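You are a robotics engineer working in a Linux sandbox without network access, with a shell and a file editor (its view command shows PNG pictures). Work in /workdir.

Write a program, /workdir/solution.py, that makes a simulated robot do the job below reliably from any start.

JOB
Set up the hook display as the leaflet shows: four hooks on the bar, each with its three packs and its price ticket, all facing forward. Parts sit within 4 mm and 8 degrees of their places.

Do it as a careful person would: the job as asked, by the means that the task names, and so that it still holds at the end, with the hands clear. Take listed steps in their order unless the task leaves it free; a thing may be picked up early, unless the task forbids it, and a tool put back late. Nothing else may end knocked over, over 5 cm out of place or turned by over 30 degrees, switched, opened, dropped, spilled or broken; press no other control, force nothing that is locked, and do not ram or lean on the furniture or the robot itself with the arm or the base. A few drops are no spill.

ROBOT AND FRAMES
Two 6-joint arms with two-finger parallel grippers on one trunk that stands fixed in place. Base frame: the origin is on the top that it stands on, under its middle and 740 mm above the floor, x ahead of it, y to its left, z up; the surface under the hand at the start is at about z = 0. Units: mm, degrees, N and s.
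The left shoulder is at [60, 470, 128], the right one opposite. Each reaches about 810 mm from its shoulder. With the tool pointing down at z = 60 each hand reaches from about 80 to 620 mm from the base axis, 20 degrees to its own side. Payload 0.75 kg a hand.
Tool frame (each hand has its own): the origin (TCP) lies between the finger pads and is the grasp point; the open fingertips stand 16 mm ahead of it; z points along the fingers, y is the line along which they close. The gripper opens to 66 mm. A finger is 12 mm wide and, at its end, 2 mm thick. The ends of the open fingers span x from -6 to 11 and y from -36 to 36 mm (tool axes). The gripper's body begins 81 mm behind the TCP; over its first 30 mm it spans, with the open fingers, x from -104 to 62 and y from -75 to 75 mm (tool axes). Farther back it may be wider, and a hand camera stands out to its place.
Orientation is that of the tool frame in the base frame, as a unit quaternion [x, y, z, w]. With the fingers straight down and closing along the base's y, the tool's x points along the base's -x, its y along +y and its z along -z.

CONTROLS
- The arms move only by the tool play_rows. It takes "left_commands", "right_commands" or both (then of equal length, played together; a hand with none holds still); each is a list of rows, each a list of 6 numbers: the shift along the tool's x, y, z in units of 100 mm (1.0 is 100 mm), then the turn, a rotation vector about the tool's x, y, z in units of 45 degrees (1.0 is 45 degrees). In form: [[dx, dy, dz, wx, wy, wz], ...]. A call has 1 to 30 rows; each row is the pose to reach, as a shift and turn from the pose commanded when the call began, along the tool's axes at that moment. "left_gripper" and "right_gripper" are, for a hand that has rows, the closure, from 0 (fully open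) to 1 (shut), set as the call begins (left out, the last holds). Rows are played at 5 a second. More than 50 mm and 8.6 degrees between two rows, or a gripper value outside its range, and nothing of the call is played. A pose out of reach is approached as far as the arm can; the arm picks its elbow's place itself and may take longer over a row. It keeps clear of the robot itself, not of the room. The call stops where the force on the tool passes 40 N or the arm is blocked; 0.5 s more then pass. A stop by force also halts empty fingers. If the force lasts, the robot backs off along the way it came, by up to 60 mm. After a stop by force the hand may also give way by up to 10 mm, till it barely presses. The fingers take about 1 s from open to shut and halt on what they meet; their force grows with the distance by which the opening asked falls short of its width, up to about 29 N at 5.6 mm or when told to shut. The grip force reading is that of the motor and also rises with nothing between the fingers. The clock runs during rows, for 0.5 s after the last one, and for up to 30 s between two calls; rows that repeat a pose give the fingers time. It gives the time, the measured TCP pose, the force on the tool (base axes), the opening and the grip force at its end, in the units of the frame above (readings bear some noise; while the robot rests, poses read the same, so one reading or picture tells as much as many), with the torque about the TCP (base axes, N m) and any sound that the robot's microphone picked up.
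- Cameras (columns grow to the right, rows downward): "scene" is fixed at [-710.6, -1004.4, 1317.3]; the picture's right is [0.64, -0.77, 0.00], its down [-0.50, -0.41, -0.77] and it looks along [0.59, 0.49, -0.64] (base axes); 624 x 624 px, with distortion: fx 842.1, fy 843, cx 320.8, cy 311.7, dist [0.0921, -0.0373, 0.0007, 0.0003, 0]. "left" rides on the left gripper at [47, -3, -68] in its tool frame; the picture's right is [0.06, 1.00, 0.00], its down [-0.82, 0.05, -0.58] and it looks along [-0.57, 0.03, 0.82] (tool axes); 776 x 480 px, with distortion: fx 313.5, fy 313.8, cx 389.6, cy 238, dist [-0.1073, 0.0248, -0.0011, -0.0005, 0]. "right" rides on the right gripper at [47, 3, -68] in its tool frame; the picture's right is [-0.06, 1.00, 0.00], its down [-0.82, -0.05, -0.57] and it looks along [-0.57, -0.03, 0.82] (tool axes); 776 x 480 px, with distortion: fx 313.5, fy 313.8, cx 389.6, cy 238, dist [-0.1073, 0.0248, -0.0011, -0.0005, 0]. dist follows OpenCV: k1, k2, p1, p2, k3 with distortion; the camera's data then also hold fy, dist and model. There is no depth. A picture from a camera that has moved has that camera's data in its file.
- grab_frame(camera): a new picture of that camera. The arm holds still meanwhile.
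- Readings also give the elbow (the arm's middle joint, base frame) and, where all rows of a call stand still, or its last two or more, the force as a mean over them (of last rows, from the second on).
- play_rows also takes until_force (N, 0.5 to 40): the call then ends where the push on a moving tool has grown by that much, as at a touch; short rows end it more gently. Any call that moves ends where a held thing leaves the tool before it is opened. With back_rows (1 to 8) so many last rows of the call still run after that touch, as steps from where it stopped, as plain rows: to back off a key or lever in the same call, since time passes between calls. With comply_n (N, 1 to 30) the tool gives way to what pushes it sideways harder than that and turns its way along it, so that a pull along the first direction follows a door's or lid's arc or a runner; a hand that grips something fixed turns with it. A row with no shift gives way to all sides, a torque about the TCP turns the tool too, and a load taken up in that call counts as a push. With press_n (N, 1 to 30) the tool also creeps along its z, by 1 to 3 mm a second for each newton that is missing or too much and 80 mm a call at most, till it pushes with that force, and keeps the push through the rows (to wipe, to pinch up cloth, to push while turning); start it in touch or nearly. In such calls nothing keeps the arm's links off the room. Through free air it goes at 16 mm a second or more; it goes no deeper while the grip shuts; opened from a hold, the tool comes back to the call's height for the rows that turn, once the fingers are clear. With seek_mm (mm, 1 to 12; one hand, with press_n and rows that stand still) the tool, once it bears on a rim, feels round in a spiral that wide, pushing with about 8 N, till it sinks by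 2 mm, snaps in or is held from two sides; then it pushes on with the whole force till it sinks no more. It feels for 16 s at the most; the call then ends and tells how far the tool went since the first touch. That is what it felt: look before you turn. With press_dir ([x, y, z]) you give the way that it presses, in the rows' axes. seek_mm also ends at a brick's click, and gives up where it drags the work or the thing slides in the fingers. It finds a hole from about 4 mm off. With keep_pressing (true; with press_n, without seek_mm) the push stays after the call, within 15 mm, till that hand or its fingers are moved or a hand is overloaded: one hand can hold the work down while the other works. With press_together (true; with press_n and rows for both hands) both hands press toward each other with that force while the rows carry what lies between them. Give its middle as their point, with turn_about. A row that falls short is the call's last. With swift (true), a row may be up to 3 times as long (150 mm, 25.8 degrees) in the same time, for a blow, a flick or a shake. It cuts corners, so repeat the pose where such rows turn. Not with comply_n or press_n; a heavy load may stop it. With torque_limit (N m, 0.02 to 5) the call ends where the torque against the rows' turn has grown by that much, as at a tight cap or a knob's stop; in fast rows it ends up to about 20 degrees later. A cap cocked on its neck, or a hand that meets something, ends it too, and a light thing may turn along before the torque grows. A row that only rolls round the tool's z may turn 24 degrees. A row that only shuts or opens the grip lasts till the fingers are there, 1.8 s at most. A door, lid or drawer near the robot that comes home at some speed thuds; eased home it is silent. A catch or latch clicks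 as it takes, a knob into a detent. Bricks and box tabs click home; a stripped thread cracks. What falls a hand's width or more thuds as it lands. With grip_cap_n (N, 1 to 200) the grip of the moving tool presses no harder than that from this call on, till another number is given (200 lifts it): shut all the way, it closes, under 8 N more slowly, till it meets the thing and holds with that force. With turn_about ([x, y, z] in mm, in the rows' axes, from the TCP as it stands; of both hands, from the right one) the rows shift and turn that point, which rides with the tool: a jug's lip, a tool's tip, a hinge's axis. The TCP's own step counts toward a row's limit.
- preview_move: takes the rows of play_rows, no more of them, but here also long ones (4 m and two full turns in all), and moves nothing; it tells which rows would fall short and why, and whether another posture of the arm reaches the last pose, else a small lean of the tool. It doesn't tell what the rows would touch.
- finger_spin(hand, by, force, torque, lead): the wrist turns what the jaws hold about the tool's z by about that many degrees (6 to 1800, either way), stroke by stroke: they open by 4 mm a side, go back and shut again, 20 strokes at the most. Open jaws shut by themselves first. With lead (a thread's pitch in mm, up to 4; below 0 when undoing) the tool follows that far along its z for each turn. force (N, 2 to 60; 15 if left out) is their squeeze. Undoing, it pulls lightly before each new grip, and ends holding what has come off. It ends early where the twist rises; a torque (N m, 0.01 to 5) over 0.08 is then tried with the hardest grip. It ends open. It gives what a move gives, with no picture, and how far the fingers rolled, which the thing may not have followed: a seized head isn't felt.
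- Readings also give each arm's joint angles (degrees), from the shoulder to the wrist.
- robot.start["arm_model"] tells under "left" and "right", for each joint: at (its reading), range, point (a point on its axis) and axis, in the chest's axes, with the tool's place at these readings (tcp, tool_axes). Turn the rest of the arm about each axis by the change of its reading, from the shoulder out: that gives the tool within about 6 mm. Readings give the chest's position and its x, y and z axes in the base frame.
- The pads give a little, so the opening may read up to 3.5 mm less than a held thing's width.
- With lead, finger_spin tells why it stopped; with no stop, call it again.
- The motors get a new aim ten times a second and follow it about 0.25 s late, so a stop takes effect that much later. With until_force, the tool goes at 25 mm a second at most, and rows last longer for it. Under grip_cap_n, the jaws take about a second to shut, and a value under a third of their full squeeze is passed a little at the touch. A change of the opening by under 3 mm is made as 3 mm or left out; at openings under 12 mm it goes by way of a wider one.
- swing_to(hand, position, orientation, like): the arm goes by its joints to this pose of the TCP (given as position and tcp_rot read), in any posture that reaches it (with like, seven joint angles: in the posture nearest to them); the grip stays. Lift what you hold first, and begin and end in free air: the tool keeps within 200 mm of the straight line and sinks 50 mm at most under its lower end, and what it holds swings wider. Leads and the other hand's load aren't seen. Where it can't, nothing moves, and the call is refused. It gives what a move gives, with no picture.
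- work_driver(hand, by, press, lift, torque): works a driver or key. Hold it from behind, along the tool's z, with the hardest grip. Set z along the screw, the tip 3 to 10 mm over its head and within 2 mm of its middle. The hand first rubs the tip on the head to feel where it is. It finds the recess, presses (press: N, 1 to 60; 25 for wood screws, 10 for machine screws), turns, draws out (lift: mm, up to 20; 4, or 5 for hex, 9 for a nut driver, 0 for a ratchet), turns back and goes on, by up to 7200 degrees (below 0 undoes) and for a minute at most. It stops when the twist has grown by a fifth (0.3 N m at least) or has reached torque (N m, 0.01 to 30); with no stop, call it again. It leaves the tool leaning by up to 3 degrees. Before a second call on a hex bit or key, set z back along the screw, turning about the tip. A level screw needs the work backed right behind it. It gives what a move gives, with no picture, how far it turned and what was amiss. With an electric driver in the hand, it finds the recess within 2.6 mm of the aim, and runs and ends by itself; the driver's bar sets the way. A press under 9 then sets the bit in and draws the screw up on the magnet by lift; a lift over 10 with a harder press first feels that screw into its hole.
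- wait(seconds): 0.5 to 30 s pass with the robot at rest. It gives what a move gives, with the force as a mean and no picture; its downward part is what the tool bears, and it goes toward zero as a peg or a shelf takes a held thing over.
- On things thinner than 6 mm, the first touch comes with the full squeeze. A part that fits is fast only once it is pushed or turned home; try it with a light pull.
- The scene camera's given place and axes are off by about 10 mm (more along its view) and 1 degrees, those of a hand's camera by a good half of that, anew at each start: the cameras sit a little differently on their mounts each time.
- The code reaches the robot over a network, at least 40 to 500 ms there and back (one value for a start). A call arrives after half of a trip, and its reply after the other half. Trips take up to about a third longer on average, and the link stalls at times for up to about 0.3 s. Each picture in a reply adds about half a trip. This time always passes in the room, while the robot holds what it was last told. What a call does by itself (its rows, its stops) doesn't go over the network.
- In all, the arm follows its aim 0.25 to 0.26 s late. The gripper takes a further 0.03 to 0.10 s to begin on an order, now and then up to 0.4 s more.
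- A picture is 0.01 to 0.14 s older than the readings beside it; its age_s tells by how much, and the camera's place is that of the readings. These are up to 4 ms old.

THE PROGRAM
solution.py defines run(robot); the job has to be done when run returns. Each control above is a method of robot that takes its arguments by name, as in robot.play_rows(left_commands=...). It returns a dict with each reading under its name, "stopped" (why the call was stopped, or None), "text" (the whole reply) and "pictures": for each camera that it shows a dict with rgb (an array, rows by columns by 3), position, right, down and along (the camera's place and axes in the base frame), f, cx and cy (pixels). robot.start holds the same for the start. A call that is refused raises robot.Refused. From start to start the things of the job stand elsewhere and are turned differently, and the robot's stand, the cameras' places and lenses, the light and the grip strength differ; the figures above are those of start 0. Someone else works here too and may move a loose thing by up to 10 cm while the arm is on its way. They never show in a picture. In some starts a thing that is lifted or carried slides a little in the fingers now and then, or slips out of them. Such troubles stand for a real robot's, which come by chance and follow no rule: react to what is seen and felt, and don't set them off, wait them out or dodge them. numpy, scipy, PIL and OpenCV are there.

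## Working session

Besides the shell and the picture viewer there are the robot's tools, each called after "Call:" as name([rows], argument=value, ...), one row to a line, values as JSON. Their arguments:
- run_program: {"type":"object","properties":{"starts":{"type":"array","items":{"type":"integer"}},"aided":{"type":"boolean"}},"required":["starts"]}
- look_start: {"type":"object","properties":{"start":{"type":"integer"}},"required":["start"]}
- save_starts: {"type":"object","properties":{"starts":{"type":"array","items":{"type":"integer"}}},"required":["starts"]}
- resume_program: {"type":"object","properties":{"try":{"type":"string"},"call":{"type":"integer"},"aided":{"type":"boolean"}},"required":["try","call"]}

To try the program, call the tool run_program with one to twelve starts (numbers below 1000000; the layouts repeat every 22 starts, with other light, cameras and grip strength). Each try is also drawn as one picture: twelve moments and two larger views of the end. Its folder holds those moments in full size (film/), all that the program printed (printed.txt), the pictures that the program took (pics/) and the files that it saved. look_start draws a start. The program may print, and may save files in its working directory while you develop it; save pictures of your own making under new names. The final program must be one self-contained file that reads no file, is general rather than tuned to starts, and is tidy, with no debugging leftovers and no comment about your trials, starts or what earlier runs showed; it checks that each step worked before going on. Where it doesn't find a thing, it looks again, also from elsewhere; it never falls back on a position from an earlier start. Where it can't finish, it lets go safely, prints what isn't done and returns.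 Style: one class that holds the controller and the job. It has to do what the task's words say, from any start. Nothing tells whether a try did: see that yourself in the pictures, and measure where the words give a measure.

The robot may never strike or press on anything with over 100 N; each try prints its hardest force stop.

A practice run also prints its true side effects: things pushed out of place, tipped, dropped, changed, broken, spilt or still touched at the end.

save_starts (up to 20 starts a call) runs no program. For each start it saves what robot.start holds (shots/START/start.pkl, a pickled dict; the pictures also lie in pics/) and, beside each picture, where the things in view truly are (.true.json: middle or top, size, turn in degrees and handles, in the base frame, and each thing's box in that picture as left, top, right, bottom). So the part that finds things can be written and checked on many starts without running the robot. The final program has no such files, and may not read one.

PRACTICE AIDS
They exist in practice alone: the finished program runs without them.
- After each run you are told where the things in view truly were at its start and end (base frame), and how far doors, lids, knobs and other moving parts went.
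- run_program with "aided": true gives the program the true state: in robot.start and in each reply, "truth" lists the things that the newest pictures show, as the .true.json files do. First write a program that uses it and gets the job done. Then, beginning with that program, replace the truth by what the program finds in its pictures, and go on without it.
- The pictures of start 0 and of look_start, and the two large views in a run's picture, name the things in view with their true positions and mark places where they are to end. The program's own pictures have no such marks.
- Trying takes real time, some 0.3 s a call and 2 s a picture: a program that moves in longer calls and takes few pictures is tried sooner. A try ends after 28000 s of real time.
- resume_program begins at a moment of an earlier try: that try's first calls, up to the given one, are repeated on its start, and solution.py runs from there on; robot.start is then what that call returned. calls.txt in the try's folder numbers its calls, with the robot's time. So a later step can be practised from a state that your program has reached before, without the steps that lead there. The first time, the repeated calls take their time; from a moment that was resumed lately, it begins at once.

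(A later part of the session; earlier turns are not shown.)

```bash
cd /workdir && cat src/e_plan.py
```

```text
# ------------------------------------------------------------------------------------- planning

class Station:
    """A place where a part is taken up, put down or handed over, with the part's poses on the way there."""

    def __init__(self, shape, way, bodies, slot=None, cost=0, taking=None, allowance=0):
        self.shape, self.way, self.bodies, self.slot = shape, way, bodies, slot
        self.cost, self.allowance = cost, allowance
        self.taking = taking  # the other hand's move
        self.strain, self.access = functools.cache(self.strain), functools.cache(self.access)

    def rooms(self):
        """The surroundings, and the part by itself."""
        return Room(self.bodies, self.allowance), Room([Body(self.shape, self.way[-1])])

    def strain(self, arm, grip):
        """A quick measure of how near the arm would come to its limits."""
        ends = [arm.joints(at @ grip.tool) for at in (self.way[0], self.way[-1])]
        slack, elbow = min(map(arm.slack, ends)), min(joints[2] for joints in ends)
        return max(1 - slack / 14, 0) + max(2 - elbow / 18, 0) ** 2 if slack > -6 else np.inf

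    def access(self, arm, grip, needed=2.0):
        """What the lack of room costs, and the tool's pose from which the open hand comes in."""
        tool = self.way[-1] @ grip.tool
        held = self.sweep(arm, [at @ grip.tool for at in self.way[::-1]], grip.width, self.rooms[0], needed)
        if held >= 0:
            for far, back in itertools.product((48, 28), (-tool[:3, 2], unit(Z - tool[:3, 2]), Z)):
                outside = shifted(tool, back * far)
                empty = self.sweep(arm, [tool, outside], grip.opening, self.rooms[0], needed)
                if empty >= 0 and self.frees([tool, outside], grip.opening, needed):
                    return 2.5 * (1 - min(held, empty)) ** 2 + (48 - far) / 40, outside
        return np.inf, None

    def way_in(self, arm, grip):
        """That pose, or None; once the move is under way, less room will do."""
        return next((outside for needed in (2.0, -1.0)
                     if (outside := self.access(arm, grip, needed)[1]) is not None), None)

    def frees(self, tools, width, needed):
        """Whether the open hand passes the part along some poses."""
        return all(self.rooms[1].clear(hand(tool, width), needed) for tool in stepped(tools, 10))

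    def admits(self, arm, tool):
        """Whether the arm, from its elbow to the middle line of its hand, fits at a pose."""
        return (arm.slack(arm.joints(tool) * [1, 1, 1, 1, 1, 0]) > -4
                and self.rooms[0].clear([(SPINE, tool)] + arm.links(tool, 0)[3:], -1))

    def rate(self, arm, grip, worst=-np.inf):
        """A measure, in mm, of the room that a grip leaves; below zero where there is none. It is
        not worked out in full if it is below some worst value."""
        tool, least, lacking = self.way[-1] @ grip.tool, 13.0, 0.0
        worth = penalty = -0.1 * grip.skew - 2 * max(grip.skew - grip.hold.skew, 0)
        for at in (tool, self.way[0] @ grip.tool, shifted(tool, tool[:3, 2] * -28)):
            if penalty < -30 or at is not tool and worth < worst:
                return worth - 1000
            links, slack = arm.links(at, grip.opening), arm.slack(arm.joints(arm.reading_for(at)))
            gaps = [distance for distance, _ in self.rooms[0].gaps(links, 13)] + [4 * slack - 3]
            if at is tool:
                gaps += [4 * distance - 5 for distance, body in self.rooms[1].gaps(links[:3], 4.5) if body]
            least, lacking = min(least, *gaps), lacking + sum(min(distance, 0) for distance in gaps)
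            worth = least + 0.3 * lacking + penalty
        return worth

    def polish(self, arm, grip, step, dice):
        """The rating of the best grip found within some degrees of a given one, and that grip."""
        best = self.rate(arm, grip)
        for _ in range(25):
            tried = grip.hold.grip(np.clip(grip.shares + dice.normal(size=3) * step / 25, 0, 1),
                                   turn(dice.normal(size=3) * step) @ grip.tool[:3, :3])
            if (worth := self.rate(arm, tried, best)) > best:
                best, grip = worth, tried
        return best, grip

    def improvise(self, arm, holds, dice):
        """Searches all ways to pinch the part for those that leave an arm the most room."""
        found = []
        for axes in Rotation.random(9000, rng=dice).as_matrix():
            hold, shares = holds[dice.integers(len(holds))], dice.uniform(size=3)
            if len(found) < 2400 and self.way[-1][2, :3] @ axes[:, 2] < 0 and \
                    self.admits(arm, self.way[-1] @ hold.grip(shares, axes).tool):
                grips = [hold.grip(shares, axes @ turn(Z * roll)) for roll in range(0, 360, 20)]
                found += [(self.rate(arm, grip, -60), grip) for grip in grips]
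        for count, step in ((24, 7), (12, 4), (8, 4), (6, 2.5), (6, 1.2)):
            found = [self.polish(arm, grip, step, dice) for _, grip in sorted(found, key=lambda entry: -entry[0])[:count]]
        return [grip for worth, grip in found if worth > -12]

    @staticmethod
    def sweep(arm, tools, width, room, needed):
        """The room that the arm has along some poses: 1 is ample, below 0 too little."""
        least, before = 11.0, None
        for tool in stepped(tools, 17):
            joints = arm.reach(tool, needed)
            if joints is None or before is not None and abs(joints - before).max() > 20:
                return -1
            least, before = room.clearance(arm.links(tool, width), least), joints
            if least < needed:
                return -1
        return (least - needed) / (11 - needed)


def way_up(part, bodies):
    """The poses by which a part comes free of some bodies, from the last one back to where it is;
    None if it is caught in the stand."""
    if part.slot:
        way = part.slot.way()
        return [shifted(part.pose, (at - way[-1])[:3, 3]) for at in way]
    room = Room(bodies)
    needed = min(room.clearance([(part.shape, part.pose)], 5) - 1.5, 3)
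    sideways = [turn(Z * (bearing(part.pose[:3, 0]) + a)) @ X * far
                for far in (12, 40, 80, 130) for a in (0, 180, 45, -45, 90, -90, 135, -135)]
    for steps in [[Z * 25]] + [[step + Z * 25, step + Z * 9, (unit(step) + Z) * 9] for step in sideways]:
        way = [shifted(part.pose, step) for step in steps] + [part.pose]
        if all(room.clear([(part.shape, at)], max(min(needed + 0.5 * (at - part.pose)[2, 3], -1), needed))
               for at in stepped(way, 8)[:-1]):
            return way
    way = [shifted(part.pose, Z * 25), part.pose]
    return None if any(body.shape is STAND for _, body in room.gaps([(part.shape, way[0])], 0) if body) else way


Move = collections.namedtuple('Move', 'cost arm part grip stations')  # the first station is its goal


def feasible(moves, most=None, spent=frozenset()):
    """Yields the moves that can be made, with their full cost, roughly from the cheapest on. It tries
    so many at the most, and none whose goal is spent."""
    bounds = [move.cost + sum(s.strain(move.arm, move.grip) for s in move.stations) for move in moves]
    for k in itertools.islice((k for k in np.argsort(bounds) if spent.isdisjoint(moves[k].stations)), most):
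        move, cost = moves[k], bounds[k]
        for station in move.stations:
            if cost < np.inf:
                cost += station.access(move.arm, move.grip)[0]
        if cost < np.inf:
            yield move._replace(cost=cost)


def cheapest(moves, among=8):
    return min(itertools.islice(feasible(moves), among), key=lambda move: move.cost, default=None)


def travel_length(a, b):
    """About how far the hand goes between two sets of joint angles."""
    return np.linalg.norm((a - b) * [9, 9, 7, 4, 5, 4], axis=-1)


def detours(arm, start, goal, dice):
    """Joint angles by way of which a route may lead."""
    nodes = []
    for end in (start, goal):
        tool = arm.frames(end)[5]
        inward = unit((arm.shoulder - tool[:3, 3]) * [1, 1, 0])
        steps = [Z * up + back for up in (50, 110, 170) for back in (0, 70 * inward)]
        steps += [-70 * X, -70 * X + 90 * Z, -80 * tool[:3, 2]]
        nodes += [arm.joints(shifted(tool, step)) for step in steps]
        nodes += [end - [0, back, 0, 0, 0, 0] for back in (12, 30)]
    for share in dice.uniform(size=30):
        nodes.append(np.clip(start + (goal - start) * share + dice.normal(size=6) * [18, 12, 16, 20, 18, 25]
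                             - [0, 18, 0, 0, 0, 0], *arm.limits.T))
    return [joints for joints in nodes if arm.slack(joints) >= 0]


def height(placed):
    """How high the hand and its load are, up to where nothing is in their way."""
    return min(lowest(placed[:-4]), HEADROOM)


def escape(arm, joints, room, dice, margin, climb):
    """Joint angles that lead in small steps out of a tight place, always toward more room."""
    def cramp(tool):
        joints = arm.joints(tool)
        slack, placed = arm.slack(joints), arm.laden(joints)
        if slack < min(arm.slack(path[0]), 0) or abs(joints - path[-1]).max() > 15:
            return np.inf
        return sum((24 - distance) ** 4 for distance, _ in room.gaps(placed, 24)) / 2000 - climb * height(placed)

    path, step = [joints], np.r_[Z, 0, 0, 0]
    for _ in range(24):
        tool, placed = arm.frames(path[-1])[5], arm.laden(path[-1])
        if room.clear(placed, margin) and (climb < 0.2 or height(placed) == HEADROOM):
            break
        for scatter in (0.8, 0.4, 0.2):
            steps = unit(np.vstack([step, step + dice.normal(size=(12, 6)) * scatter]))
            tools = [nudged(tool, step * [14, 14, 14, 3, 3, 3], tool[:3, 3]) for step in steps]
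            best = np.argmin(cramps := [cramp(at) for at in tools])
            step = steps[best]
        if cramps[best] < cramp(tool):
            path.append(arm.joints(tools[best]))
    return path


def connect(arm, start, goal, room, dice, margin):
    """Joint angles that lead to a goal clear of everything, and above the loose things if that can
    be; None if none are found."""
    def passable(i, j):
        count = int(lengths[i, j] / (1.5 * margin)) + 1
        for share in sorted(np.arange(1, count + 1) / count, key=lambda s: s * 7.3 % 1):
            joints = nodes[i] + (nodes[j] - nodes[i]) * share
            placed = arm.laden(joints)
            needed = min(margin, *(at_ends - 1.5 + 0.1 * travel_length(joints, nodes[:2])))
            if height(placed) < min(heights[i], heights[j]) - 12 or not room.clear(placed, needed):
                return False
        return True

    nodes = np.array([start, goal] + detours(arm, start, goal, dice))
    placings = [arm.laden(joints) for joints in nodes]
    at_ends = np.array([room.clearance(placed, 30) for placed in placings[:2]])
    keep = [k for k, placed in enumerate(placings) if k < 2 or room.clear(placed, margin)]
    nodes, heights = nodes[keep], np.array([height(placings[k]) for k in keep])
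    places = np.array([placings[k][-5][1][:2, 3] for k in keep])
    low = np.minimum((HEADROOM - heights) / 40, 2)
    lengths = travel_length(nodes[:, None], nodes[None])
    costs = lengths + 90 + 1.5 * (low[:, None] + low) * np.linalg.norm(places[:, None] - places, axis=2)
    checked = set()
    for _ in range(60):
        previous = dijkstra(costs, indices=1, return_predecessors=True)[1]
        if previous[0] < 0:
            break
        path = [0]
        while path[-1] != 1:
            path.append(previous[path[-1]])
        for i, j in zip(path, path[1:]):
            if (i, j) not in checked and not passable(i, j):
                costs[i, j] = costs[j, i] = np.inf
                break
            checked.add((i, j))
        else:
            return list(nodes[path[1:]])
    return None


def route(arm, start, goal, room, dice):
    """The same, begun and ended in small steps where there is little room."""
    for margin, climb in ((20, 0.05), (12, 0.1), (20, 0.3), (12, 0.3), (6, 0.3)):
        out, back = (escape(arm, end, room, dice, 9 + 30 * climb, climb) for end in (start, goal))
        middle = connect(arm, out[-1], back[-1], room, dice, margin)
        if middle is not None:
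            return out[1:] + middle + back[-2::-1]
    return None
```

```bash
cd /workdir && cat src/b_things.py
```

```text
# --------------------------------------------------------------------------------------- things

COLOURS = ('green', 'blue', 'red', 'yellow')  # from left to right on the leaflet
NOTCHES = (135, 45, -45, -135)  # along the bar, from its middle
PACK_SIZES = {'green': (50, 104), 'blue': (46, 124), 'red': (44, 134), 'yellow': (48, 114)}
HUES = {  # middle and span of the hue; least saturation where it is vivid, and where it has a sheen
    'green': (85, 24, 0.33, 0.24), 'blue': (213, 16, 0.23, 0.19),
    'red': (5, 16, 0.33, 0.24), 'yellow': (45, 11, 0.5, 0.3)}
TABLE_COLOUR = np.array([0.89, 1, 0.95])  # red, green and blue
PACK_PLACES = (17, 45, 73)  # of each pack's middle, in front of its hook's plate
HALF_TURN = pose(rotation=turn(Z * 180))
HEADSTAND = pose(Z * 33, turn(X * 180))  # of a ticket: its card stays where it is
TOLERANCE = (4, 8)  # mm and degrees
BAR_TOP = 205.0
FIRM = 2  # grips that cost less than this are good enough to fit a part
HEADROOM = 150.0  # no loose thing is as tall as this
HANG = 21.3  # from the middle of the prong down to the carton that hangs on it
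PLATE = 8.2  # from the middle of a hook's head to its front
PRONG = np.array([(-PLATE, 0, -17.2), (-96.7, 0, -14.3), (-108.3, 0, -9.6)])  # root, bend and tip


def on_prong(ahead):
    """The middle of the prong, so far in front of the plate."""
    return PRONG[0] + unit(PRONG[1] - PRONG[0]) * ahead


def stand_shape():
    """Origin: on the table under the middle of the bar."""
    top = BAR_TOP
    solids = [prism([(-5, 173), (5, 173), (5, top - 3), (2.5, top), (-2.5, top), (-5, top - 3)], 1, -190.5, 190.5),
              block((13, 18), (-190.5, 190.5), (2.5, 182.4))]
    for s in (1, -1):
        solids += [block((-9.7, 20), (s * 190.5, s * 205.5), (2.5, 208.1)),
                   block((-135.5, 35.4), (s * 183, s * 213.6), (0, 2.5))]
        solids += [prism([(y + s * 16.9, top), (y + s * 24, top), (y + s * 21.5, top + 4.9),
                          (y + s * 19.4, top + 4.9)], 0, -5, 5) for y in NOTCHES]
    return Shape(solids, 1.0, may_graze=True)


def rail_shape():
    solids = [block((-5, 5), (-120.5, 120.5), (43, 71.8))]
    for s in (1, -1):
        solids += [block((-7.7, 7.7), (s * 120.5, s * 129.6), (2.5, 78)),
                   block((-30.3, 30.3), (s * 112.8, s * 137.1), (0, 2.5))]
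    return Shape(solids, 1.5, may_graze=True)


def leaflet_shape():
    """Origin: the middle of its lower edge. Only its front is used to find it."""
    shape = Shape([prism([(0, 2), (190, 0), (152, 264)], 1, -215, 215)], 1.5)
    shape.real &= shape.points @ (264, 0, -152) < 1
    return shape


def hook_shape():
    """Origin: the middle of the seat that rests on the bar."""
    wide = (-15, 15)
    return Shape([block((-PLATE, -5.5), wide, (-30, 0)),
                  prism([(5.5, 0), (PLATE, 0), (PLATE, -16.2), (7.3, -16.2), (5.5, -13.7)], 1, *wide),
                  block((-PLATE, -2), wide, (0, 16)), block((2, PLATE), wide, (0, 16)),
                  block((-2, 2), (10.7, 15), (0, 16)), block((-2, 2), (-15, -10.7), (0, 16)),
                  block((-2, 2), (-10.7, 10.7), (0, 2)),
                  rod(PRONG[0], PRONG[1] - X / 2, 2.5), rod(PRONG[1], PRONG[2], 2.5)], 0.7)


def pack_shape(width, height):
    """Origin: the middle of the carton's top, where the tab with the hole stands."""
    solids = [block((-13, 13), (-width / 2, width / 2), (32.3 - height, 0)), block((-1, 1), (-8, 8), (0, 6))]
    for s in (1, -1):
        solids += [block((-1, 1), (s * 8, s * (width / 2 - 2)), (0, 32.3)),
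                   prism([(0, 25), (s * 8, 17), (s * 8, 32.3), (0, 32.3)], 0, -1, 1)]
    return Shape(solids, 0.8)


def ticket_shape():
    """Origin: the middle of the card's lower edge, where the stem begins."""
    return Shape([block((-1.5, 1.5), (-31, 31), (0, 33)), block((-1.5, 1.5), (-10, 10), (-13, 0))], 0.7)


def finger_shape(side):
    """One finger in tool axes, with its pad at y = 0."""
    rings = np.array([[(-2.5, 0, 16), (7.5, 0, 16), (7.5, 1.5, 16), (-2.5, 1.5, 16)],
                      [(-14.8, 3.4, -18.5), (14.1, 3.8, -18.5), (14.4, 16.9, -18.5), (-14.8, 16.9, -18.5)],
                      [(-28, 6, -54), (28, 5, -54), (28, 26, -54), (-28, 26, -54)],
                      [(-24, 6, -81), (24, 5, -81), (24, 28, -81), (-24, 28, -81)]]) * [1, side, 1]
    shape = Shape([Solid(a, b) for a, b in zip(rings, rings[1:])], 0.5, may_graze=True)
    shape.real &= shape.points[:, 2] > -17
    return shape


def fingers(width):
    return [(FINGERS[side], pose(Y * side * width / 2)) for side in (1, -1)]


def hand(tool, width):
    return [(shape, tool @ at) for shape, at in fingers(width)] + [(HAND, tool)]


STAND, HOOK = stand_shape(), hook_shape()
RACK = Shape([block((-50, 50), (-85, 85), (0, 15.7))], 1, may_graze=True)
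FIXTURES = {  # each with the place, from the stand, near which it is looked for, and how widely
    'rail': (rail_shape(), (50, 385, 0), 6), 'rack': (RACK, (5, -365, 0), 6),
    'leaflet': (leaflet_shape(), (85, -410, 0), 18)}
RACK_SOCKETS = [(x, y, 17) for x in (-28, 28) for y in (-48, 48)]
TABLE = np.array([(-500, -650), (300, 650)])  # its corners, from the stand
DISPLAY = Shape([block((-112, 10), (-162, 162), (60, 225))], 4)  # the space that hooks and packs will fill
SIDES = [Shape([block(x, (-190, 190), (0, 182))], 8) for x in ((13, 150), (-120, 18))]  # the panel and what is beyond it
WALL = Shape([block((300, 340), (-900, 900), (0, 700))], 50)
MAST = Shape([rod((-10, 0, 0), (-10, 0, 95), 58), rod((0, 0, 80), (-170, 0, 640), 42)], 6)
SOCKET = Shape([rod((0, 0, 0), (0, 0, 14), 112), rod((0, 0, 0), (0, 0, 170), 74),
                block((-190, 0), (-70, 70), (0, 60))], 6)
SELF_GUARD = Shape([rod((0, 0, 0), (0, 0, 90), 118)], 6)  # where the robot does not let its own hand go
NEIGHBOURS = Shape([block((-420, 300), y, (0, z)) for y, z in (((655, 700), 45), ((695, 1100), 130),
                                                               ((-800, -655), 30), ((-1100, -800), 300))], 25)
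FINGERTIP = np.array([2.5, 0, 16])  # its middle, in tool axes
FINGERS = {side: finger_shape(side) for side in (1, -1)}
YOKE = Shape([block((-26, 26), (-77, 77), (-108, -80))], 4)
HAND = Shape(YOKE.solids + [block((-40, 38), (-28, 28), (-100, -81)), block((36, 66), (-15, 15), (-96, -63)),
                            block((-107, -36), (-26, 26), (-146, -96)), block((-41, 22), (-28, 28), (-140, -100))], 4)
SPINE = Shape([block((-3, 3), (-3, 3), (-200, 10))], 4)  # the hand's middle line
WRIST = Shape([block((-41, 19), (-30, 30), (22, 62)), block((-20, 20), (-32, 32), (-26, 22))], 4)
CUFF = Shape([block((-23, 23), (-43, 27), (-113, -42)), block((-22, 22), (-28, 28), (-42, 20))], 4)
FOREARM = Shape([block((-18, 18), (-18, 18), (40, 187)), block((-32, 32), (-42, 42), (-30, 40))], 4)
UPPER_ARM = Shape([rod((0, 0, 140), (0, 0, 320), 42)], 8)


class Grip:
    """A way to hold a part: the tool's pose in the part's frame, and the width between the pads.
    Fingers that meet the part askew may turn it square as they close, which gives the other pose."""

    def __init__(self, tip, axes, width, cost, skew=(0, 0, 0), hold=None, shares=None):
        self.hold, self.shares = hold, shares  # what it was made from, unless it is a usual one
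        self.tool = pose(tip - axes @ FINGERTIP, axes)
        self.other = nudged(self.tool, np.r_[0, 0, 0, skew], tip)
        self.skew, self.cost = np.linalg.norm(skew), cost
        slant = math.radians(min(self.skew, 60))
        self.width = width / math.cos(slant) + 14 * math.tan(slant)
        self.opening = min(self.width + (22 if cost < FIRM else 13), 66)
        self.least = max(width - 4.5, 0.3 * width)  # below this reading the fingers are empty

    def suits(self, other):
        """Whether one hand can hold the part in this way while the other holds it in that."""
        room = Room([Body(*link) for link in hand(shifted(self.tool, Z * 1000), self.opening)])
        return room.clear(hand(shifted(other.tool, Z * 1000), other.opening), 9)

    def closed(self, miss, width):
        """The grip as it is once the fingers, which missed their aim a little, have shut to a width."""
        grip = copy.copy(self)
        if width < (self.least + self.width) / 2:
            grip.tool, grip.other = self.other, self.tool
        grip.tool, grip.width = grip.tool @ inverse(pose(miss[:3, 3] * [1, 0, 1], turn(turn_of(miss) * Y))), width
        return grip

    def slid(self, width):
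        """The grip once the part has slid so far that the fingers hold a narrower piece of it."""
        grip = copy.copy(self)
        grip.width, grip.least, grip.cost = width, max(width - 3, 0.3 * width), FIRM
        return grip


def fan(centre, depth, closing, width, cost, angles, straight=-Z):
    """Grips that close along one axis and come from several directions, the camera either side."""
    grips = []
    for a, side in itertools.product(angles, (1, -1)):
        approach = turn(closing * -a) @ straight
        axes = np.array([np.cross(closing * side, approach), closing * side, approach]).T
        grips.append(Grip(centre + approach * depth, axes, width, cost + 0.2 * (side < 0) + min(abs(a - 10), 90) / 60))
    return grips


class Hold(collections.namedtuple('Hold', 'low high normal width skew')):
    """Two opposite faces, or a rod along x if there is no normal, that fingers can pinch: the box
    where their tips may be, and how far askew they may come."""

    def grip(self, shares, axes):
        closing = axes[:, 1]
        if self.normal is None:
            tip, normal = self.low + (self.high - self.low) * shares[0] + 4 * axes[:, 2], unit(closing * [0, 1, 1])
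        else:
            tip, normal = self.low + np.subtract(self.high, self.low) * shares, self.normal * np.sign(closing @ self.normal)
        skew = angle(closing, normal)
        return Grip(tip, axes, self.width, FIRM + 0.5 + skew / 20, unit(np.cross(closing, normal)) * skew, self, shares)


class Kind:
    """A kind of part: its looks, the ways it rests (the usual first) and the ways to hold it, the point
    of it that matters in fitting it, and the play (mm and degrees) that it has once it is fitted."""

    def __init__(self, name, colour, shape, rests, grips, holds, *, squeezes, point, play):
        self.name, self.colour, self.shape, self.holds = name, colour, shape, holds
        self.squeezes, self.point, self.play = squeezes, np.array(point, float), np.array(play)
        self.rests = np.array([grounded(shape, turn(Y * pitch) @ turn(X * roll)) for roll, pitch in rests])
        self.skin, self.normals = shape.skin(500)
        self.printed = np.zeros(len(self.skin), bool)
        real = np.flatnonzero(shape.real)
        self.sample = real[np.argsort(shape.rank[real])[:300 if colour is None else 130]]
        room = Room([Body(shape, pose(Z * 1000))])
        self.grips = [grip for grip in grips if room.clear(hand(shifted(grip.tool, Z * 1000), grip.opening), 4)]
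        self.firm = [grip for grip in self.grips if grip.cost < FIRM]

    def squeeze(self, grip):
        """How hard the fingers may press: one force for a thin wall, one for anything else."""
        return self.squeezes[bool(grip.width > 6)]

    def __str__(self):
        return ' '.join(filter(None, (self.colour, self.name)))


def hook_kind():
    around = range(-180, 180, 15)
    grips = (fan((0, 0, 12), 5.5, Y, 30, 0, range(-20, 56, 5)) + fan((0, 0, 5), 3, Y, 30, 0.5, around)
             + fan((0, 0, 6), 5, X, 2 * PLATE, 1, around))
    for a in range(0, 360, 30):
        grips += fan(on_prong(30), 6, turn(X * a) @ Y, 5.2, 2.5, (-30, 0, 30), turn(X * a) @ -Z)
    holds = [Hold((-3, 0, -9), (3, 0, 9), Y, 30, 14), Hold((0, -7, -9), (0, 7, 9), X, 2 * PLATE, 40),
             Hold(on_prong(12), PRONG[1], None, 5.2, 55), Hold(PRONG[1], PRONG[1:].mean(0), None, 5.2, 45)]
    return Kind('hook', None, HOOK, [(0, -8.7), (0, 0), (90, 0), (-90, 0), (180, -13), (0, 48), (0, 90)], grips, holds,
                squeezes=(200, 200), point=(0, 0, -12), play=(0.5, 2, 0.2, 0.3, 0.8, 1))


def pack_kind(colour):
    width, height = PACK_SIZES[colour]
    around, half = range(-120, 121, 15), width / 2
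    grips = (fan((0, 0, -6), 8, Y, width, 0.3, range(-40, 41, 5)) + fan((0, 0, -16), 6, Y, width, 0, around)
             + fan((0, 0, -14), 8, X, 26, 1, around))
    for side in (1, -1):
        grips += fan((0, side * (half - 9), 26), 7, X, 2, 3, range(-60, 61, 15))
        grips += fan((0, side * (half - 10), -16), 6, X, 26, 1.2, [side * a for a in range(45, 121, 15)])
    holds = [Hold((0, 9 - half, 8), (0, half - 9, 25), X, 2, 52), Hold((-5, 0, 42 - height), (5, 0, -9), Y, width, 12),
             Hold((0, 13 - half, 42 - height), (0, half - 13, -9), X, 26, 25)]
    kind = Kind('pack', colour, pack_shape(width, height), [(0, 0), (0, 90), (90, 0)], grips, holds,
                squeezes=(18, 12), point=Z * HANG, play=(3, 2, 0.6, 2, 0.6, 2))
    kind.printed = (abs(kind.normals[:, 0]) > 0.9) & (kind.skin[:, 2] < 0)
    return kind


def ticket_kind(colour):
    grips = [grip for y in (0, -17, 17) for grip in fan((0, y, 17), 8, X, 3, abs(y) / 40, range(-60, 61, 10))]
    for y, side, a in itertools.product((-22, 22), (1, -1), range(-60, 61, 15)):
        depth = (1.3 - 5 * abs(math.sin(math.radians(a)))) / math.cos(math.radians(a))
        grips += fan((0, y, 16.5), depth, Z, 33, 3 + abs(a) / 40, [a], X * side)
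    for side in (1, -1):
        grips += fan((0, side * 21, 13), 6, X, 3, 2.5, range(side * 90, side * 226, side * 15))
    holds = [Hold((0, -24, 6), (0, 24, 27), X, 3, 15)]
    kind = Kind('ticket', colour, ticket_shape(), [(0, 90), (0, 0), (90, 0), (180, 0)], grips, holds,
                squeezes=(200, 7), point=(0, 0, -13), play=(0.6, 1.5, 0.4, 0.6, 2, 2))
    kind.printed = (abs(kind.normals[:, 0]) > 0.9) & (kind.skin[:, 2] > 0)
    return kind


HOOKS = hook_kind()
PACKS = {colour: pack_kind(colour) for colour in COLOURS}
TICKETS = {colour: ticket_kind(colour) for colour in COLOURS}
COUNTS = {HOOKS: 4, **{kind: 3 for kind in PACKS.values()}, **{kind: 1 for kind in TICKETS.values()}}


class Part(Body):
    """A hook, pack or ticket."""

    def __init__(self, kind, at):
        super().__init__(kind.shape, at)
        self.kind = kind
        self.slot = None  # its place on the display, once it is there
        self.front = 0.0  # evidence that the printed front is where its pose says
        self.nearest = np.inf  # distance of the picture that its pose comes from
        self.seen = -1  # number of the last picture that showed it
        self.doubt_left = 1.0  # falls as pictures bear it out
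        self.reachable = False  # known to stay within reach while the display fills
        self.grips = []  # those found for where it is now, beyond the usual ones
        self.snags = []  # grips that failed there
        self.allowance = 0  # how much less room than usual the arm has to do with there
        self.looks, self.moves, self.searches, self.failures = 0, 0, 0, 0

    def surroundings(self):
        """Some points just off its surface."""
        return apply(self.pose, (self.kind.skin + 2 * self.kind.normals)[::len(self.kind.skin) // 12])

    def shows_face(self, camera, least=0.35):
        """Whether a camera at some pose sees its front or back, rather than its edge."""
        return abs(unit(camera[:3, 3] - self.middle) @ self.pose[:3, 0]) > least

    def leave(self, slot):
        """Notes that it was put down, in a slot or on the table."""
        self.slot, self.nearest, self.reachable = slot, np.inf, False
        self.grips, self.snags, self.searches, self.allowance = [], [], 0, 0
        self.moves += 1
        if slot:
            slot.part = self
            slot.sightings.clear()

    def question(self):
        """Has it looked at again before it is believed."""
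        self.doubt_left, self.looks = 0.5, 0

    def misgiving(self, grip):
        """What a grip costs for being like those that failed."""
        return sum(3 * max((np.sum(grip.tool[:3, :3] * snag.tool[:3, :3]) - 1) / 2, 0) ** 8 for snag in self.snags)

    @property
    def placed(self):
        return self.slot is not None and self.slot.kind is self.kind and self.pose[0, 0] > 0

    @property
    def trusted(self):
        return self.doubt_left < 0.25 or self.looks > 4

    @property
    def unsure(self):
        return not self.trusted or self.kind.colour is not None and self.front < 0.6 and self.looks < 4


class Slot:
    """A place on the display. Those of packs and tickets belong to that of a hook."""

    def __init__(self, kind, place, name, hook=None):
        self.kind, self.name, self.hook = kind, name, hook
        self.place = np.array(place, float)  # for a hook on the table, else on the hook
        self.part = None
        self.sightings = collections.deque(maxlen=5)  # the part's poses in the latest good pictures
        self.failures, self.adjustments = 0, 0

    @property
    def filled(self):
        return self.part is not None and self.part.placed

    @property
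    def nominal(self):
        return pose(self.place + (self.hook.place if self.hook else 0))

    def rest(self):
        """The pose in which its part comes to rest, on its hook as that now hangs."""
        if self.hook is None:
            return pose(self.place + (-0.4, 0, 0), turn(Y * -1.9))
        at = (self.hook.part.pose if self.hook.part else self.hook.rest()) @ pose(self.place)
        return pose(np.r_[self.nominal[0, 3], at[1:3, 3]]) if self.kind.name == 'pack' else at

    def way(self):
        """The poses that a part passes on its way in."""
        if self.hook is None:
            return [pose(self.place + step) for step in ((-24, 0, 25), (-0.5, 0, 22), (0, 0, 0))]
        if self.kind.name == 'ticket':
            return [self.rest() @ pose(Z * rise) for rise in (30, 18, 0)]
        tip, bend = apply(self.hook.part.pose if self.hook.part else self.hook.rest(), [PRONG[2], PRONG[1]])
        end = self.rest()[:3, 3]
        return [pose(point) for point in (tip - (20, 0, 13), tip - Z * 13, bend - Z * 14, end + Z * 6, end + Z * 2)]

    def record(self, at):
        """Notes a pose in which its part was seen. One unlike those before calls for more looks."""
        self.sightings.append(at)
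        if np.linalg.norm((difference(at, self.nominal, self.kind.shape.middle) - self.error())[:3]) > 3.5:
            self.part.question()

    def error(self):
        """Shift and turn of its part from where it belongs, as the latest pictures agree on it."""
        return np.median([difference(at, self.nominal, self.kind.shape.middle)
                          for at in self.sightings or [self.part.pose]], axis=0)

    @property
    def done(self):
        return self.filled and (np.linalg.norm(self.error().reshape(2, 3), axis=1) < TOLERANCE).all()

    def astray(self, covered):
        """Whether its part should be set right. Until it is covered by what comes after it, that
        is so when it is near the limits; a hook has to leave most of the tolerance to its packs."""
        error = self.error()
        if self.kind is HOOKS:
            return error[2] > 1 or not covered and abs(error[1]) > 1.1
        if self.kind.name == 'pack':
            return abs(error[0]) > (2.7 if covered else 1.8) or abs(error[5]) > TOLERANCE[1] - 1
        return error[2] > 3 or np.linalg.norm(error[3:]) > TOLERANCE[1] - 0.5


def display_slots(origin):
    """All places in the leaflet's steps: hooks, three rounds of packs, tickets."""
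    hooks = [Slot(HOOKS, origin + (0, y, BAR_TOP), f'hook {k + 1}') for k, y in enumerate(NOTCHES)]
    steps = [[Slot(PACKS[colour], on_prong(ahead) - Z * HANG, f'{colour} pack {k + 1}', hook)
              for colour, hook in zip(COLOURS, hooks)] for k, ahead in enumerate(PACK_PLACES)]
    tickets = [Slot(TICKETS[colour], (0, 0, 16), f'{colour} ticket', hook) for colour, hook in zip(COLOURS, hooks)]
    return [hooks] + steps + [tickets]
```

```bash
cd /workdir && cat src/d_bench.py
```

```text
# ---------------------------------------------------------------------------------------- bench

class Bench:
    """What the pictures have shown of the table and all that stands on it."""

    def __init__(self, origin, arms, dice):
        self.origin, self.arms, self.dice = origin, arms, dice
        self.stand = Body(STAND, pose(origin))
        self.fixtures, self.leeway = {}, {}
        for name, (shape, offset, leeway) in FIXTURES.items():
            self.fixtures[name] = Body(shape, pose(origin + offset))
            self.leeway[name] = np.array([leeway, leeway, 0.5, 0.1, 0.1, leeway / 5])
        self.fixed = [self.stand, *self.fixtures.values(), Body(WALL, pose(origin)), Body(MAST, np.eye(4))]
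        self.fixed += [Body(SOCKET, pose(arm.shoulder * [1, 1, 0])) for arm in arms]
        self.bounds = [Body(NEIGHBOURS, pose(origin))] + [Body(SELF_GUARD, body.pose) for body in self.fixed[-2:]]
        self.display = Body(DISPLAY, pose(origin))
        self.middle = X * (origin[0] - 215)  # where both hands reach well
        self.steps = display_slots(origin)
        self.slots = [slot for step in self.steps for slot in step]
        self.parts = []
        self.corners = TABLE + origin[:2]
        cells = np.mgrid[tuple(slice(low + 20, high, 25) for low, high in self.corners.T)].reshape(2, -1).T
        cells = np.c_[cells, np.full(len(cells), 20)]
        for body in self.fixed:
            cells = cells[body.shape.distance(apply(inverse(body.pose), cells)) > 3]
        self.cells, self.unseen = cells, np.ones(len(cells))

    @staticmethod
    def find_stand(view, wrist):
        """The stand's origin, or None. Its lean in the picture is put down to a turn of the wrist."""
        found = []
        for x, y in itertools.product(range(350, 501, 50), range(-160, 161, 40)):
            stand = Body(STAND, pose((x, y, 0))).loosen([18, 18, 14, 3, 3, 3])
            share = hunt(view, stand, [stand], tries=1)
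            found.append((share * min(view.support(stand)[1] / 350, 1), stand.pose))
            if found[-1][0] > 0.8:
                break
        share, at = max(found, key=lambda entry: entry[0])
        return (wrist + (at[:3, 3] - wrist) @ at[:3, :3]) * [1, 1, 0] if share > 0.55 else None

    def missing(self):
        """The kinds of which too few parts are known for sure."""
        return [kind for kind, count in COUNTS.items() if sum(p.kind is kind and p.trusted for p in self.parts) < count]

    def loose(self):
        return [part for part in self.parts if not part.placed]

    def covered(self, slot):
        """Whether a part hangs on a slot's hook, or a pack in front of its pack."""
        return any(other.filled and (other.hook is slot or other.hook and other.kind is slot.kind
                                     and other.place[0] < slot.place[0]) for other in self.slots)

    def is_open(self, slot):
        """Whether a slot is empty and can be filled."""
        return not slot.filled and (slot.hook is None or slot.hook.filled and not self.covered(slot))

    def astray(self):
        """The slots whose parts should be set right, first those that make room for the others."""
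        slots = [slot for slot in self.slots if slot.filled and slot.adjustments < 3 and slot.astray(self.covered(slot))]
        return sorted(slots, key=lambda slot: np.sign(slot.error()[0]) * slot.nominal[0, 3])

    def doubt_all(self):
        """Has every part looked at once more."""
        for part in self.parts:
            part.doubt_left, part.looks = 0.26, 2

    def things(self, *without):
        """All bodies but the arms, what they hold, and those named."""
        without += tuple(arm.load for arm in self.arms)
        return [body for body in self.fixed + self.parts if body not in without]

    def obstacles(self, *without):
        """The same, and the spaces that a hand has to stay out of."""
        return self.things(*without) + self.bounds

    def lasting(self, part):
        """The obstacles, other than a part, that cannot be cleared away."""
        return [body for body in self.obstacles(part) if body not in self.parts or body.slot or body.kind.name == 'ticket']

    def beyond(self, part):
        """The space on the other side of the panel, for a part that is close to it."""
        x, y, _ = part.middle - self.origin
        return [Body(SIDES[bool(x > 15)], self.stand.pose)] if abs(x) < 150 and abs(y) < 190 and not part.slot else []

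    def on_table(self, points):
        return ((points[..., :2] > self.corners[0] + 5) & (points[..., :2] < self.corners[1] - 5)).all(-1)

    def forget(self, part):
        self.parts.remove(part)
        if part.slot:
            part.slot.part = None
        distance = np.linalg.norm((self.cells - part.middle)[:, :2], axis=1)
        self.unseen = np.maximum(self.unseen, np.exp(-(distance / (150 if part.trusted else 50)) ** 2))

    def study(self, view, arm):
        """Learns from a picture where the camera and the things are."""
        bodies = self.things()
        for other in self.arms:
            bodies += other.bodies()[-2:] if other is arm else other.bodies()
        self.locate(view, arm, bodies)
        if view.located:
            self.locate_fixtures(view, bodies)
        for other in self.arms:
            if other is not arm and other.load:
                self.watch(view, other)
        for part in sorted(self.parts, key=lambda p: np.linalg.norm(p.middle - view.eye)):
            if part in bodies and not self.review(view, part, bodies):
                self.forget(part)
                bodies.remove(part)
        if self.missing():
            puzzling = self.discover(view, bodies)
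            self.unseen *= 1 - self.coverage(view, self.cells, bodies) * np.where(
                view.read(puzzling, view.project(self.cells)[0]), 0.5, 0.97)
        missing = self.missing()
        self.parts = [part for part in self.parts if part.trusted or part.kind in missing]
        if not missing:
            self.unseen[:] = 0.02

    def find_in_hand(self, view, arm):
        """Measures how the load sits between the fingers, where it may have turned or slid down.
        A ticket that is held by its faces shows only its edge, and so only how its plane lies."""
        own = copy.copy(view)
        own.pose = arm.mount
        bodies = [Body(body.shape, inverse(arm.tool) @ body.pose) for body in self.things()]
        part, grip, best, found = copy.copy(arm.load), arm.grip, 0.4, None
        part.pivot = apply(grip.tool, FINGERTIP - 6 * Z)
        searches = [(0, [2, 0.7, 2, 1.5, 3, 1.5]), (0, [4, 1, 6, 3, 10, 3]), (0, [7, 2, 10, 10, 25, 10])]
        searches += [(slide, [3, 1, 5, 2, 6, 2]) for slide in (12, 22, 32, 42)]
        if part.kind.name == 'ticket' and grip.width < 6:
            searches = [(0, [0.01, 0.5, 0.01, 1, 0.01, 1])]
        for level, (slide, spread) in enumerate(searches):
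            for share in (0, 1, 0.5) if grip.hold else (0,):
                if level < 2 or best < 0.75:
                    part.pose = shifted(inverse(between(grip.tool, grip.other, share)), arm.tool[2, :3] * -slide)
                    hunt(own, part.loosen(spread), [part], bodies)
                    share, match = self.judge(own, part, bodies)
                    if share > 0.1 and match - 0.04 * min(level, 2) > best:
                        best, found = match - 0.04 * min(level, 2), part.pose
        if found is not None:
            part.pose = found
            self.read_print(own, part, bodies)
            grip.tool, arm.load.front, arm.load.seen = inverse(part.pose), part.front, view.number

    def watch(self, view, arm):
        """Measures an arm's load, which may have swung round in the fingers, in a picture that the other hand took."""
        part, bodies = arm.load, self.things() + arm.bodies()[1:]
        before, across, best = part.pose, abs(arm.tool[:3, 1]), 0.58
        slop = 0.5 if view.located and arm.view.located else 3
        if self.judge(view, part, bodies)[0] < 0.3:
            return
        for size, swing in [(1.5, 0)] + [(7, swing) for swing in (0, 25, -25, 50, -50, 75, -75, 100, -100)]:
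            spread = np.r_[size * np.sqrt(1 - across ** 2) + slop, 1.5 * size * across + 0.7 + slop / 2]
            trial = copy.copy(part)
            trial.pose = nudged(before, np.r_[0, 0, 0, arm.tool[:3, 1] * swing], apply(arm.tool, FINGERTIP))
            hunt(view, trial.loosen(spread), [trial], bodies)
            share, match = self.judge(view, trial, bodies)
            if share > 0.25 and match - 0.05 * bool(swing) > best:
                best, part.pose, part.seen = match, trial.pose, view.number
                arm.grip.tool = inverse(part.pose) @ arm.tool
            if best > 0.72:
                break

    def locate(self, view, arm, bodies):
        """Finds the camera's true pose from the stand, if enough of that is in sight."""
        marks = [self.stand] + [self.fixtures[name] for name in ('rail', 'rack') if self.leeway[name][:2].max() < 2]
        if sum(view.support(mark, bodies)[1] for mark in marks) < 70:
            return
        slopes = arm.error_slopes(arm.read)
        spread = np.hypot(1.5 * np.sqrt(np.diag(slopes @ arm.errors.doubt @ slopes.T)), [1.5] * 3 + [0.3] * 3)
        view.pivot = inverse(arm.mount)[:3, 3]
        view.loosen(spread)
        support = hunt(view, view, marks, bodies, tries=2)
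        stray = np.linalg.norm(difference(view.pose, view.anchor, view.pivot) / spread)
        view.located = support > 0.55 and stray < 5
        if view.located:
            arm.calibrate(view.pose @ inverse(arm.mount), view.doubt)
        else:
            view.pose = view.anchor
        view.spread = None

    def locate_fixtures(self, view, bodies):
        """Narrows down where the rail, the ticket rack and the leaflet stand."""
        for name, body in self.fixtures.items():
            leeway, before = self.leeway[name], body.pose
            if leeway[:2].max() > 1.5 and view.support(body, bodies)[1] > 90:
                if hunt(view, body.loosen(leeway), [body], bodies) > 0.7:
                    blur = np.sqrt(np.diag(view.doubt))[:3].max() * np.array([1, 1, 0, 0, 0, 0.2])
                    self.leeway[name] = np.minimum(leeway, 3 * np.sqrt(np.diag(body.doubt)) + blur + 0.3)
                else:
                    body.pose = before
                body.spread = None

    @staticmethod
    def coverage(view, points, bodies):
        """How well a view shows each point: 1 near and in plain sight, 0 hidden."""
        pixels, depth = view.project(points)
        seen = (depth > 40) & (abs(pixels - view.centre) < view.centre * [0.85, 0.88]).all(1)
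        worth = np.clip((700 - np.linalg.norm(points - view.eye, axis=1)) / 250, 0, 1) * seen
        seen = worth > 0
        worth[seen] *= ~view.hidden(points[seen], bodies)
        return worth

    @staticmethod
    def judge(view, part, bodies):
        """The share of a part that is in sight, and how well (0 to 1) the picture bears it out.
        One that is known to be there may have lost its colour in a sheen."""
        kind = part.kind
        facing, seen, pixels = view.sees(part, kind.skin, kind.normals, bodies)
        if seen.sum() < 8:
            return 0.0, 0.0
        points, found = view.agreement(part, bodies)
        support = found.sum() / max(len(found), 1)
        if kind.colour:
            paint = view.read((view.tint if kind.name == 'pack' else view.paint)[kind.colour], pixels)
            expected = np.where(kind.printed & (kind.name == 'pack'), 0.7, 1)
            painted = max(paint[which].sum() / (expected[which].sum() + 0.5) for which in (seen, seen & ~kind.printed))
            strictly = min(support + 0.1, painted + (0.05 if kind.name == 'pack' else 0.45), (support + min(painted, 1)) / 2 + 0.05)
            support = max(strictly, support - 0.2) if part.trusted else strictly
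        else:
            head = found[apply(inverse(part.pose), points)[:, 0] > -PLATE - 1]
            support = min(support, (head.sum() + 3) / (len(head) + 3) + 0.15)
        return seen.sum() / facing.sum() * min(len(found) / 25, 1), support

    def review(self, view, part, bodies):
        """Follows a known part in a new picture. False if it is not there any more."""
        distance = np.linalg.norm(part.middle - view.eye)
        if distance > 650 or view.project(part.middle)[1] < 0:
            return True
        share, _ = self.judge(view, part, bodies)
        if share < (0.08 if distance < 220 and part.nearest == np.inf else 0.3):
            return True
        before, results = part.pose, []
        if part.slot:
            rest = part.slot.rest() @ (HALF_TURN if before[0, 0] < 0 else np.eye(4))
            anchors = [(shifted(rest, (before - rest)[:3, 3] * (part.kind.play[:3] > 1.5)), part.kind.play)]
        else:
            anchors = [(rest, np.array([4, 4, 1.2, 1, 1, 3.5])) for rest in self.rests_near(part)]
        if not anchors or part.slot:
            anchors.append((before, np.array([3, 3, 3, 4, 4, 4])))
        for widely, (anchor, spread) in itertools.product((False, True), anchors):
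            if results and max(results)[0] > (0.6 if part.slot else 0.7 if widely else 1):
                break
            part.pose = anchor
            if not widely:
                fit([view], [part.loosen(spread)], bodies, (min(3 + 900 / distance, 9), 4, 2, 2))
            elif share > 0.45 and distance < 500:
                hunt(view, part.loosen(1.7 * spread), [part], bodies)
            else:
                break
            share, match = self.judge(view, part, bodies)
            results.append((match - 0.05 * widely - 0.06 * (anchor is before), len(results), share, match, part.pose))
        share, match, found = max(results)[2:]
        part.pose, part.spread = before, None
        range_ = distance / max(share, 0.1)
        if match > 0.55:
            if range_ < 1.3 * part.nearest + 60:
                part.pose, part.nearest = found, range_
                part.pose = view.surfaced(part) if part.kind.name == 'ticket' else found
            if part.front < 1 or not part.placed:
                self.read_print(view, part, bodies)
            part.seen = view.number
            part.doubt_left *= 1 - 0.85 * np.clip((match - 0.5) * 4, 0, 1) * np.clip((750 - range_) / 350, 0, 1)
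            if part.placed and view.located and range_ < 550:
                part.slot.record(found)
        if not part.trusted and part.slot is None:
            return match > 0.6 or share < 0.6 or range_ > 1.2 * part.nearest
        if match > 0.4 or share < 0.75 or distance > 450:
            return True
        if part.slot and part.trusted:
            part.question()
            return True
        return False

    def floor(self, point):
        """The shift from the table up to what lies under a point."""
        rack = self.fixtures['rack']
        return pose(RACK.high * Z * (abs(apply(inverse(rack.pose), point)) < RACK.high)[:2].all())

    def sockets(self):
        return [self.fixtures['rack'].pose @ pose(place) for place in RACK_SOCKETS]

    def rests_near(self, part):
        """The poses that look much like that of a part and in which it would rest on the table or in the rack."""
        ticket = part.kind.name == 'ticket'
        likenesses = [part.pose] + [part.pose @ HEADSTAND] * ticket
        found = [at for socket in self.sockets() for at in (socket, socket @ HALF_TURN)
                 if ticket and any(np.linalg.norm(difference(at, like)) < 14 for like in likenesses)]
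        if found:
            return found
        twins = (np.eye(4), HALF_TURN)[:2 if part.kind.colour else 1]
        for like, rest, twin in itertools.product(likenesses, part.kind.rests, twins):
            rest = self.floor(part.middle) @ rest @ twin
            if angle(rest[2, :3], like[2, :3]) < 13 and abs(rest[2, 3] - like[2, 3]) < 10:
                spin = like[:3, :3] @ rest[:3, :3].T
                at = pose(rotation=turn(Z * bearing(spin[:2, 0] + spin[1::-1, 1] * [1, -1]))) @ rest
                at = shifted(at, difference(like, at, part.shape.middle)[:3] * [1, 1, 0])
                if not any(np.allclose(at, other) for other in found):
                    found.append(at)
        return found

    @staticmethod
    def read_print(view, part, bodies):
        """Tells a part's coloured front from its pale back, and turns its pose round if need be.
        A sheen can make the front pale, and a like part close by can colour the back."""
        kind = part.kind
        if kind.colour is None or any(gap(part.shape, part.pose, body.shape, body.pose, 6) < 6
                                      for body in bodies if body.shape is part.shape and body is not part):
            return
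        face = kind.skin[kind.printed]
        inner = kind.printed & ((kind.skin > face.min(0) + 5) & (kind.skin < face.max(0) - 5))[:, 1:].all(1)
        _, seen, pixels = view.sees(part, kind.skin[inner], kind.normals[inner], bodies, 0.05)
        if seen.sum() > 15:
            paint, even = (view.tint, 0.25) if kind.name == 'pack' else (view.paint, 0.12)
            painted = np.clip(view.read(paint[kind.colour], pixels[seen]).mean() / even - 1, -0.5, 1)
            narrow, wide = sorted(cv2.minAreaRect(pixels[seen].astype(np.float32))[1])
            part.front -= kind.normals[inner][seen][0, 0] * painted * np.clip((narrow - 3) * wide / 600, 0, 2)
        if part.front < 0:
            part.pose, part.front = part.pose @ HALF_TURN, -part.front

    def discover(self, view, bodies):
        """Looks for the missing parts. Returns a mask of what stays unexplained."""
        grid = np.stack(np.meshgrid(*map(np.arange, view.size)), -1)[::4, ::4]
        riders = view.silhouette([(shape, view.pose @ at) for shape, at in view.riders], 5)
        puzzling = np.zeros(view.valid.shape, bool)

        def over_table(level):
            points = view.on_level(grid, level)
            near = self.on_table(points) & (np.linalg.norm(points - view.eye, axis=-1) < 680)
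            return cv2.resize(near.astype(np.uint8), tuple(view.size)) > 0

        def covered(which, grow):
            return view.silhouette([(b.shape, b.pose) for b in which], grow)

        self.try_seats(view, bodies)
        for colour in COLOURS:
            kinds = [kind for kind in self.missing() if kind.colour == colour]
            if kinds:
                twins = [b for b in bodies if isinstance(b, Part) and b.kind.colour == colour]
                mask = (view.paint[colour] & over_table(40) & ~riders & ~covered(twins, 5)
                        & ~covered([self.fixtures['leaflet']], 3))
                puzzling |= self.explain(view, mask, kinds, bodies)
        if HOOKS in self.missing():
            paint = cv2.dilate(np.any(list(view.paint.values()), 0).astype(np.uint8), np.ones((9, 9))) > 0
            mask = ((view.gradients(view.smooth)[2] > 0.45) & view.valid & over_table(0) & ~riders & ~paint
                    & ~covered(bodies, 6))
            puzzling |= self.explain(view, mask, [HOOKS], bodies)
        return cv2.dilate(puzzling.astype(np.uint8), np.ones((15, 15))) > 0

    def admit(self, view, part, bodies):
        share, _ = self.judge(view, part, bodies)
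        part.nearest, part.seen = np.linalg.norm(part.middle - view.eye) / share, view.number
        self.read_print(view, part, bodies)
        part.pose = view.surfaced(part)
        self.parts.append(part)
        bodies.append(part)

    def try_seats(self, view, bodies):
        """Looks for missing parts in the sockets of the rack and in the empty slots."""
        tickets = list(TICKETS.values())
        seats = [(at, tickets, None) for at in self.sockets()]
        for slot in self.slots:
            if slot.part is None and (slot.hook is None or slot.hook.filled):
                seats += [(shifted(slot.rest(), X * by), tickets if slot.kind in tickets else [slot.kind], slot)
                          for by in ((0, -7, 7, -14) if slot.kind.name == 'pack' else (0,))]
        for at, kinds, slot in seats:
            for kind in (kind for kind in kinds if kind in self.missing()):
                part = Part(kind, at)
                if np.linalg.norm(part.middle - view.eye) > 520 or self.judge(view, part, bodies)[0] < 0.6 or \
                        any(np.linalg.norm(part.middle - other.middle) < 15 for other in self.parts):
                    break
                fit([view], [part.loosen([2.5, 2.5, 1, 1, 2, 1.5])], bodies, (6, 4, 2, 2))
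                part.spread = None
                if self.judge(view, part, bodies)[1] > 0.68:
                    part.front = 0.5 if slot else 3
                    if slot:
                        part.leave(slot)
                    self.admit(view, part, bodies)

    def explain(self, view, mask, kinds, bodies):
        """Adds the parts that account for the blobs of a mask. Returns the blobs that are left."""
        count, labels = cv2.connectedComponents(cv2.dilate(mask.astype(np.uint8), np.ones((7, 7))))
        sizes = np.bincount(labels[mask], minlength=count)
        left = np.zeros_like(mask)
        for label in np.argsort(-sizes)[:6]:
            for _ in range(3):
                blob = mask & (labels == label)
                pixels = np.argwhere(blob)[:, ::-1]
                if len(pixels) < 50:
                    break
                scale = (view.on_level(pixels.mean(0), 30) - view.eye) @ view.pose[:3, 2] / view.f
                if len(pixels) * scale ** 2 < 170 if kinds[0].colour else np.ptp(pixels, axis=0).max() * scale < 25:
                    break
                part = self.identify(view, mask, pixels, kinds, bodies)
                if part is None:
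                    left |= blob
                    break
                self.admit(view, part, bodies)
                mask = mask & ~view.silhouette([(part.shape, part.pose)], 5)
        return left

    def identify(self, view, mask, pixels, kinds, bodies):
        """The part that best accounts for some pixels of a mask, or None. It is first taken to rest
        in its usual way, then in another, and at last to lean on something."""
        paint = cv2.GaussianBlur(mask.astype(np.float32), (0, 0), 2)
        near = np.linalg.norm(view.on_level(pixels.mean(0), 30) - view.eye) < 430
        tumbled = Rotation.random(400, rng=self.dice).as_matrix()
        room, floor, found = Room(self.things()), self.floor(view.on_level(pixels.mean(0), RACK.high[2])), []
        for stage, count in enumerate((3000, 6000, 12000)[:2 + near]):
            for kind in kinds:
                rests = kind.rests[(kind.rests[:, 2, :3] @ kind.rests[0, 2, :3] > 0.9) == (stage == 0)]
                if stage == 2:
                    rests = np.array([grounded(kind.shape, rotation) for rotation in tumbled])
                if not len(rests):
                    continue
                guesses = view.guesses(kind, pixels, floor @ rests, paint if kind.colour else None, self.dice, count)
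                for at in guesses[:3 + stage]:
                    part = Part(kind, at).loosen([6, 6, 2, 2, 3, 10] if stage < 2 else [10] * 6)
                    fit([view], [part], bodies, (5, 3, 2, 2))
                    part.spread = None
                    share, match = self.judge(view, part, bodies)
                    outline = view.silhouette([(part.shape, part.pose)], 3)
                    accounted = (mask & outline).sum() / min(len(pixels), outline.sum() * (0.4 if kind.colour else 0.3) + 1)
                    gaps = [distance for distance, body in room.gaps([(part.shape, part.pose)], 6) if body]
                    if (share > (0.55, 0.75, 0.8)[stage] and match > (0.64, 0.68, 0.72)[stage] and accounted > 0.5
                            and self.on_table(part.middle) and min(gaps, default=0) > -7 and (gaps or stage < 2)
                            and all(np.linalg.norm(part.pose[:3, 3] - other.pose[:3, 3]) > 20 for other in self.parts)):
                        found.append((match + 0.3 * (mask & outline).sum() / len(pixels) - 0.04 * stage, match, part))
            if found and max(match for _, match, _ in found) > 0.8:
                break
        return max(found, key=lambda entry: entry[0])[2] if found else None
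```

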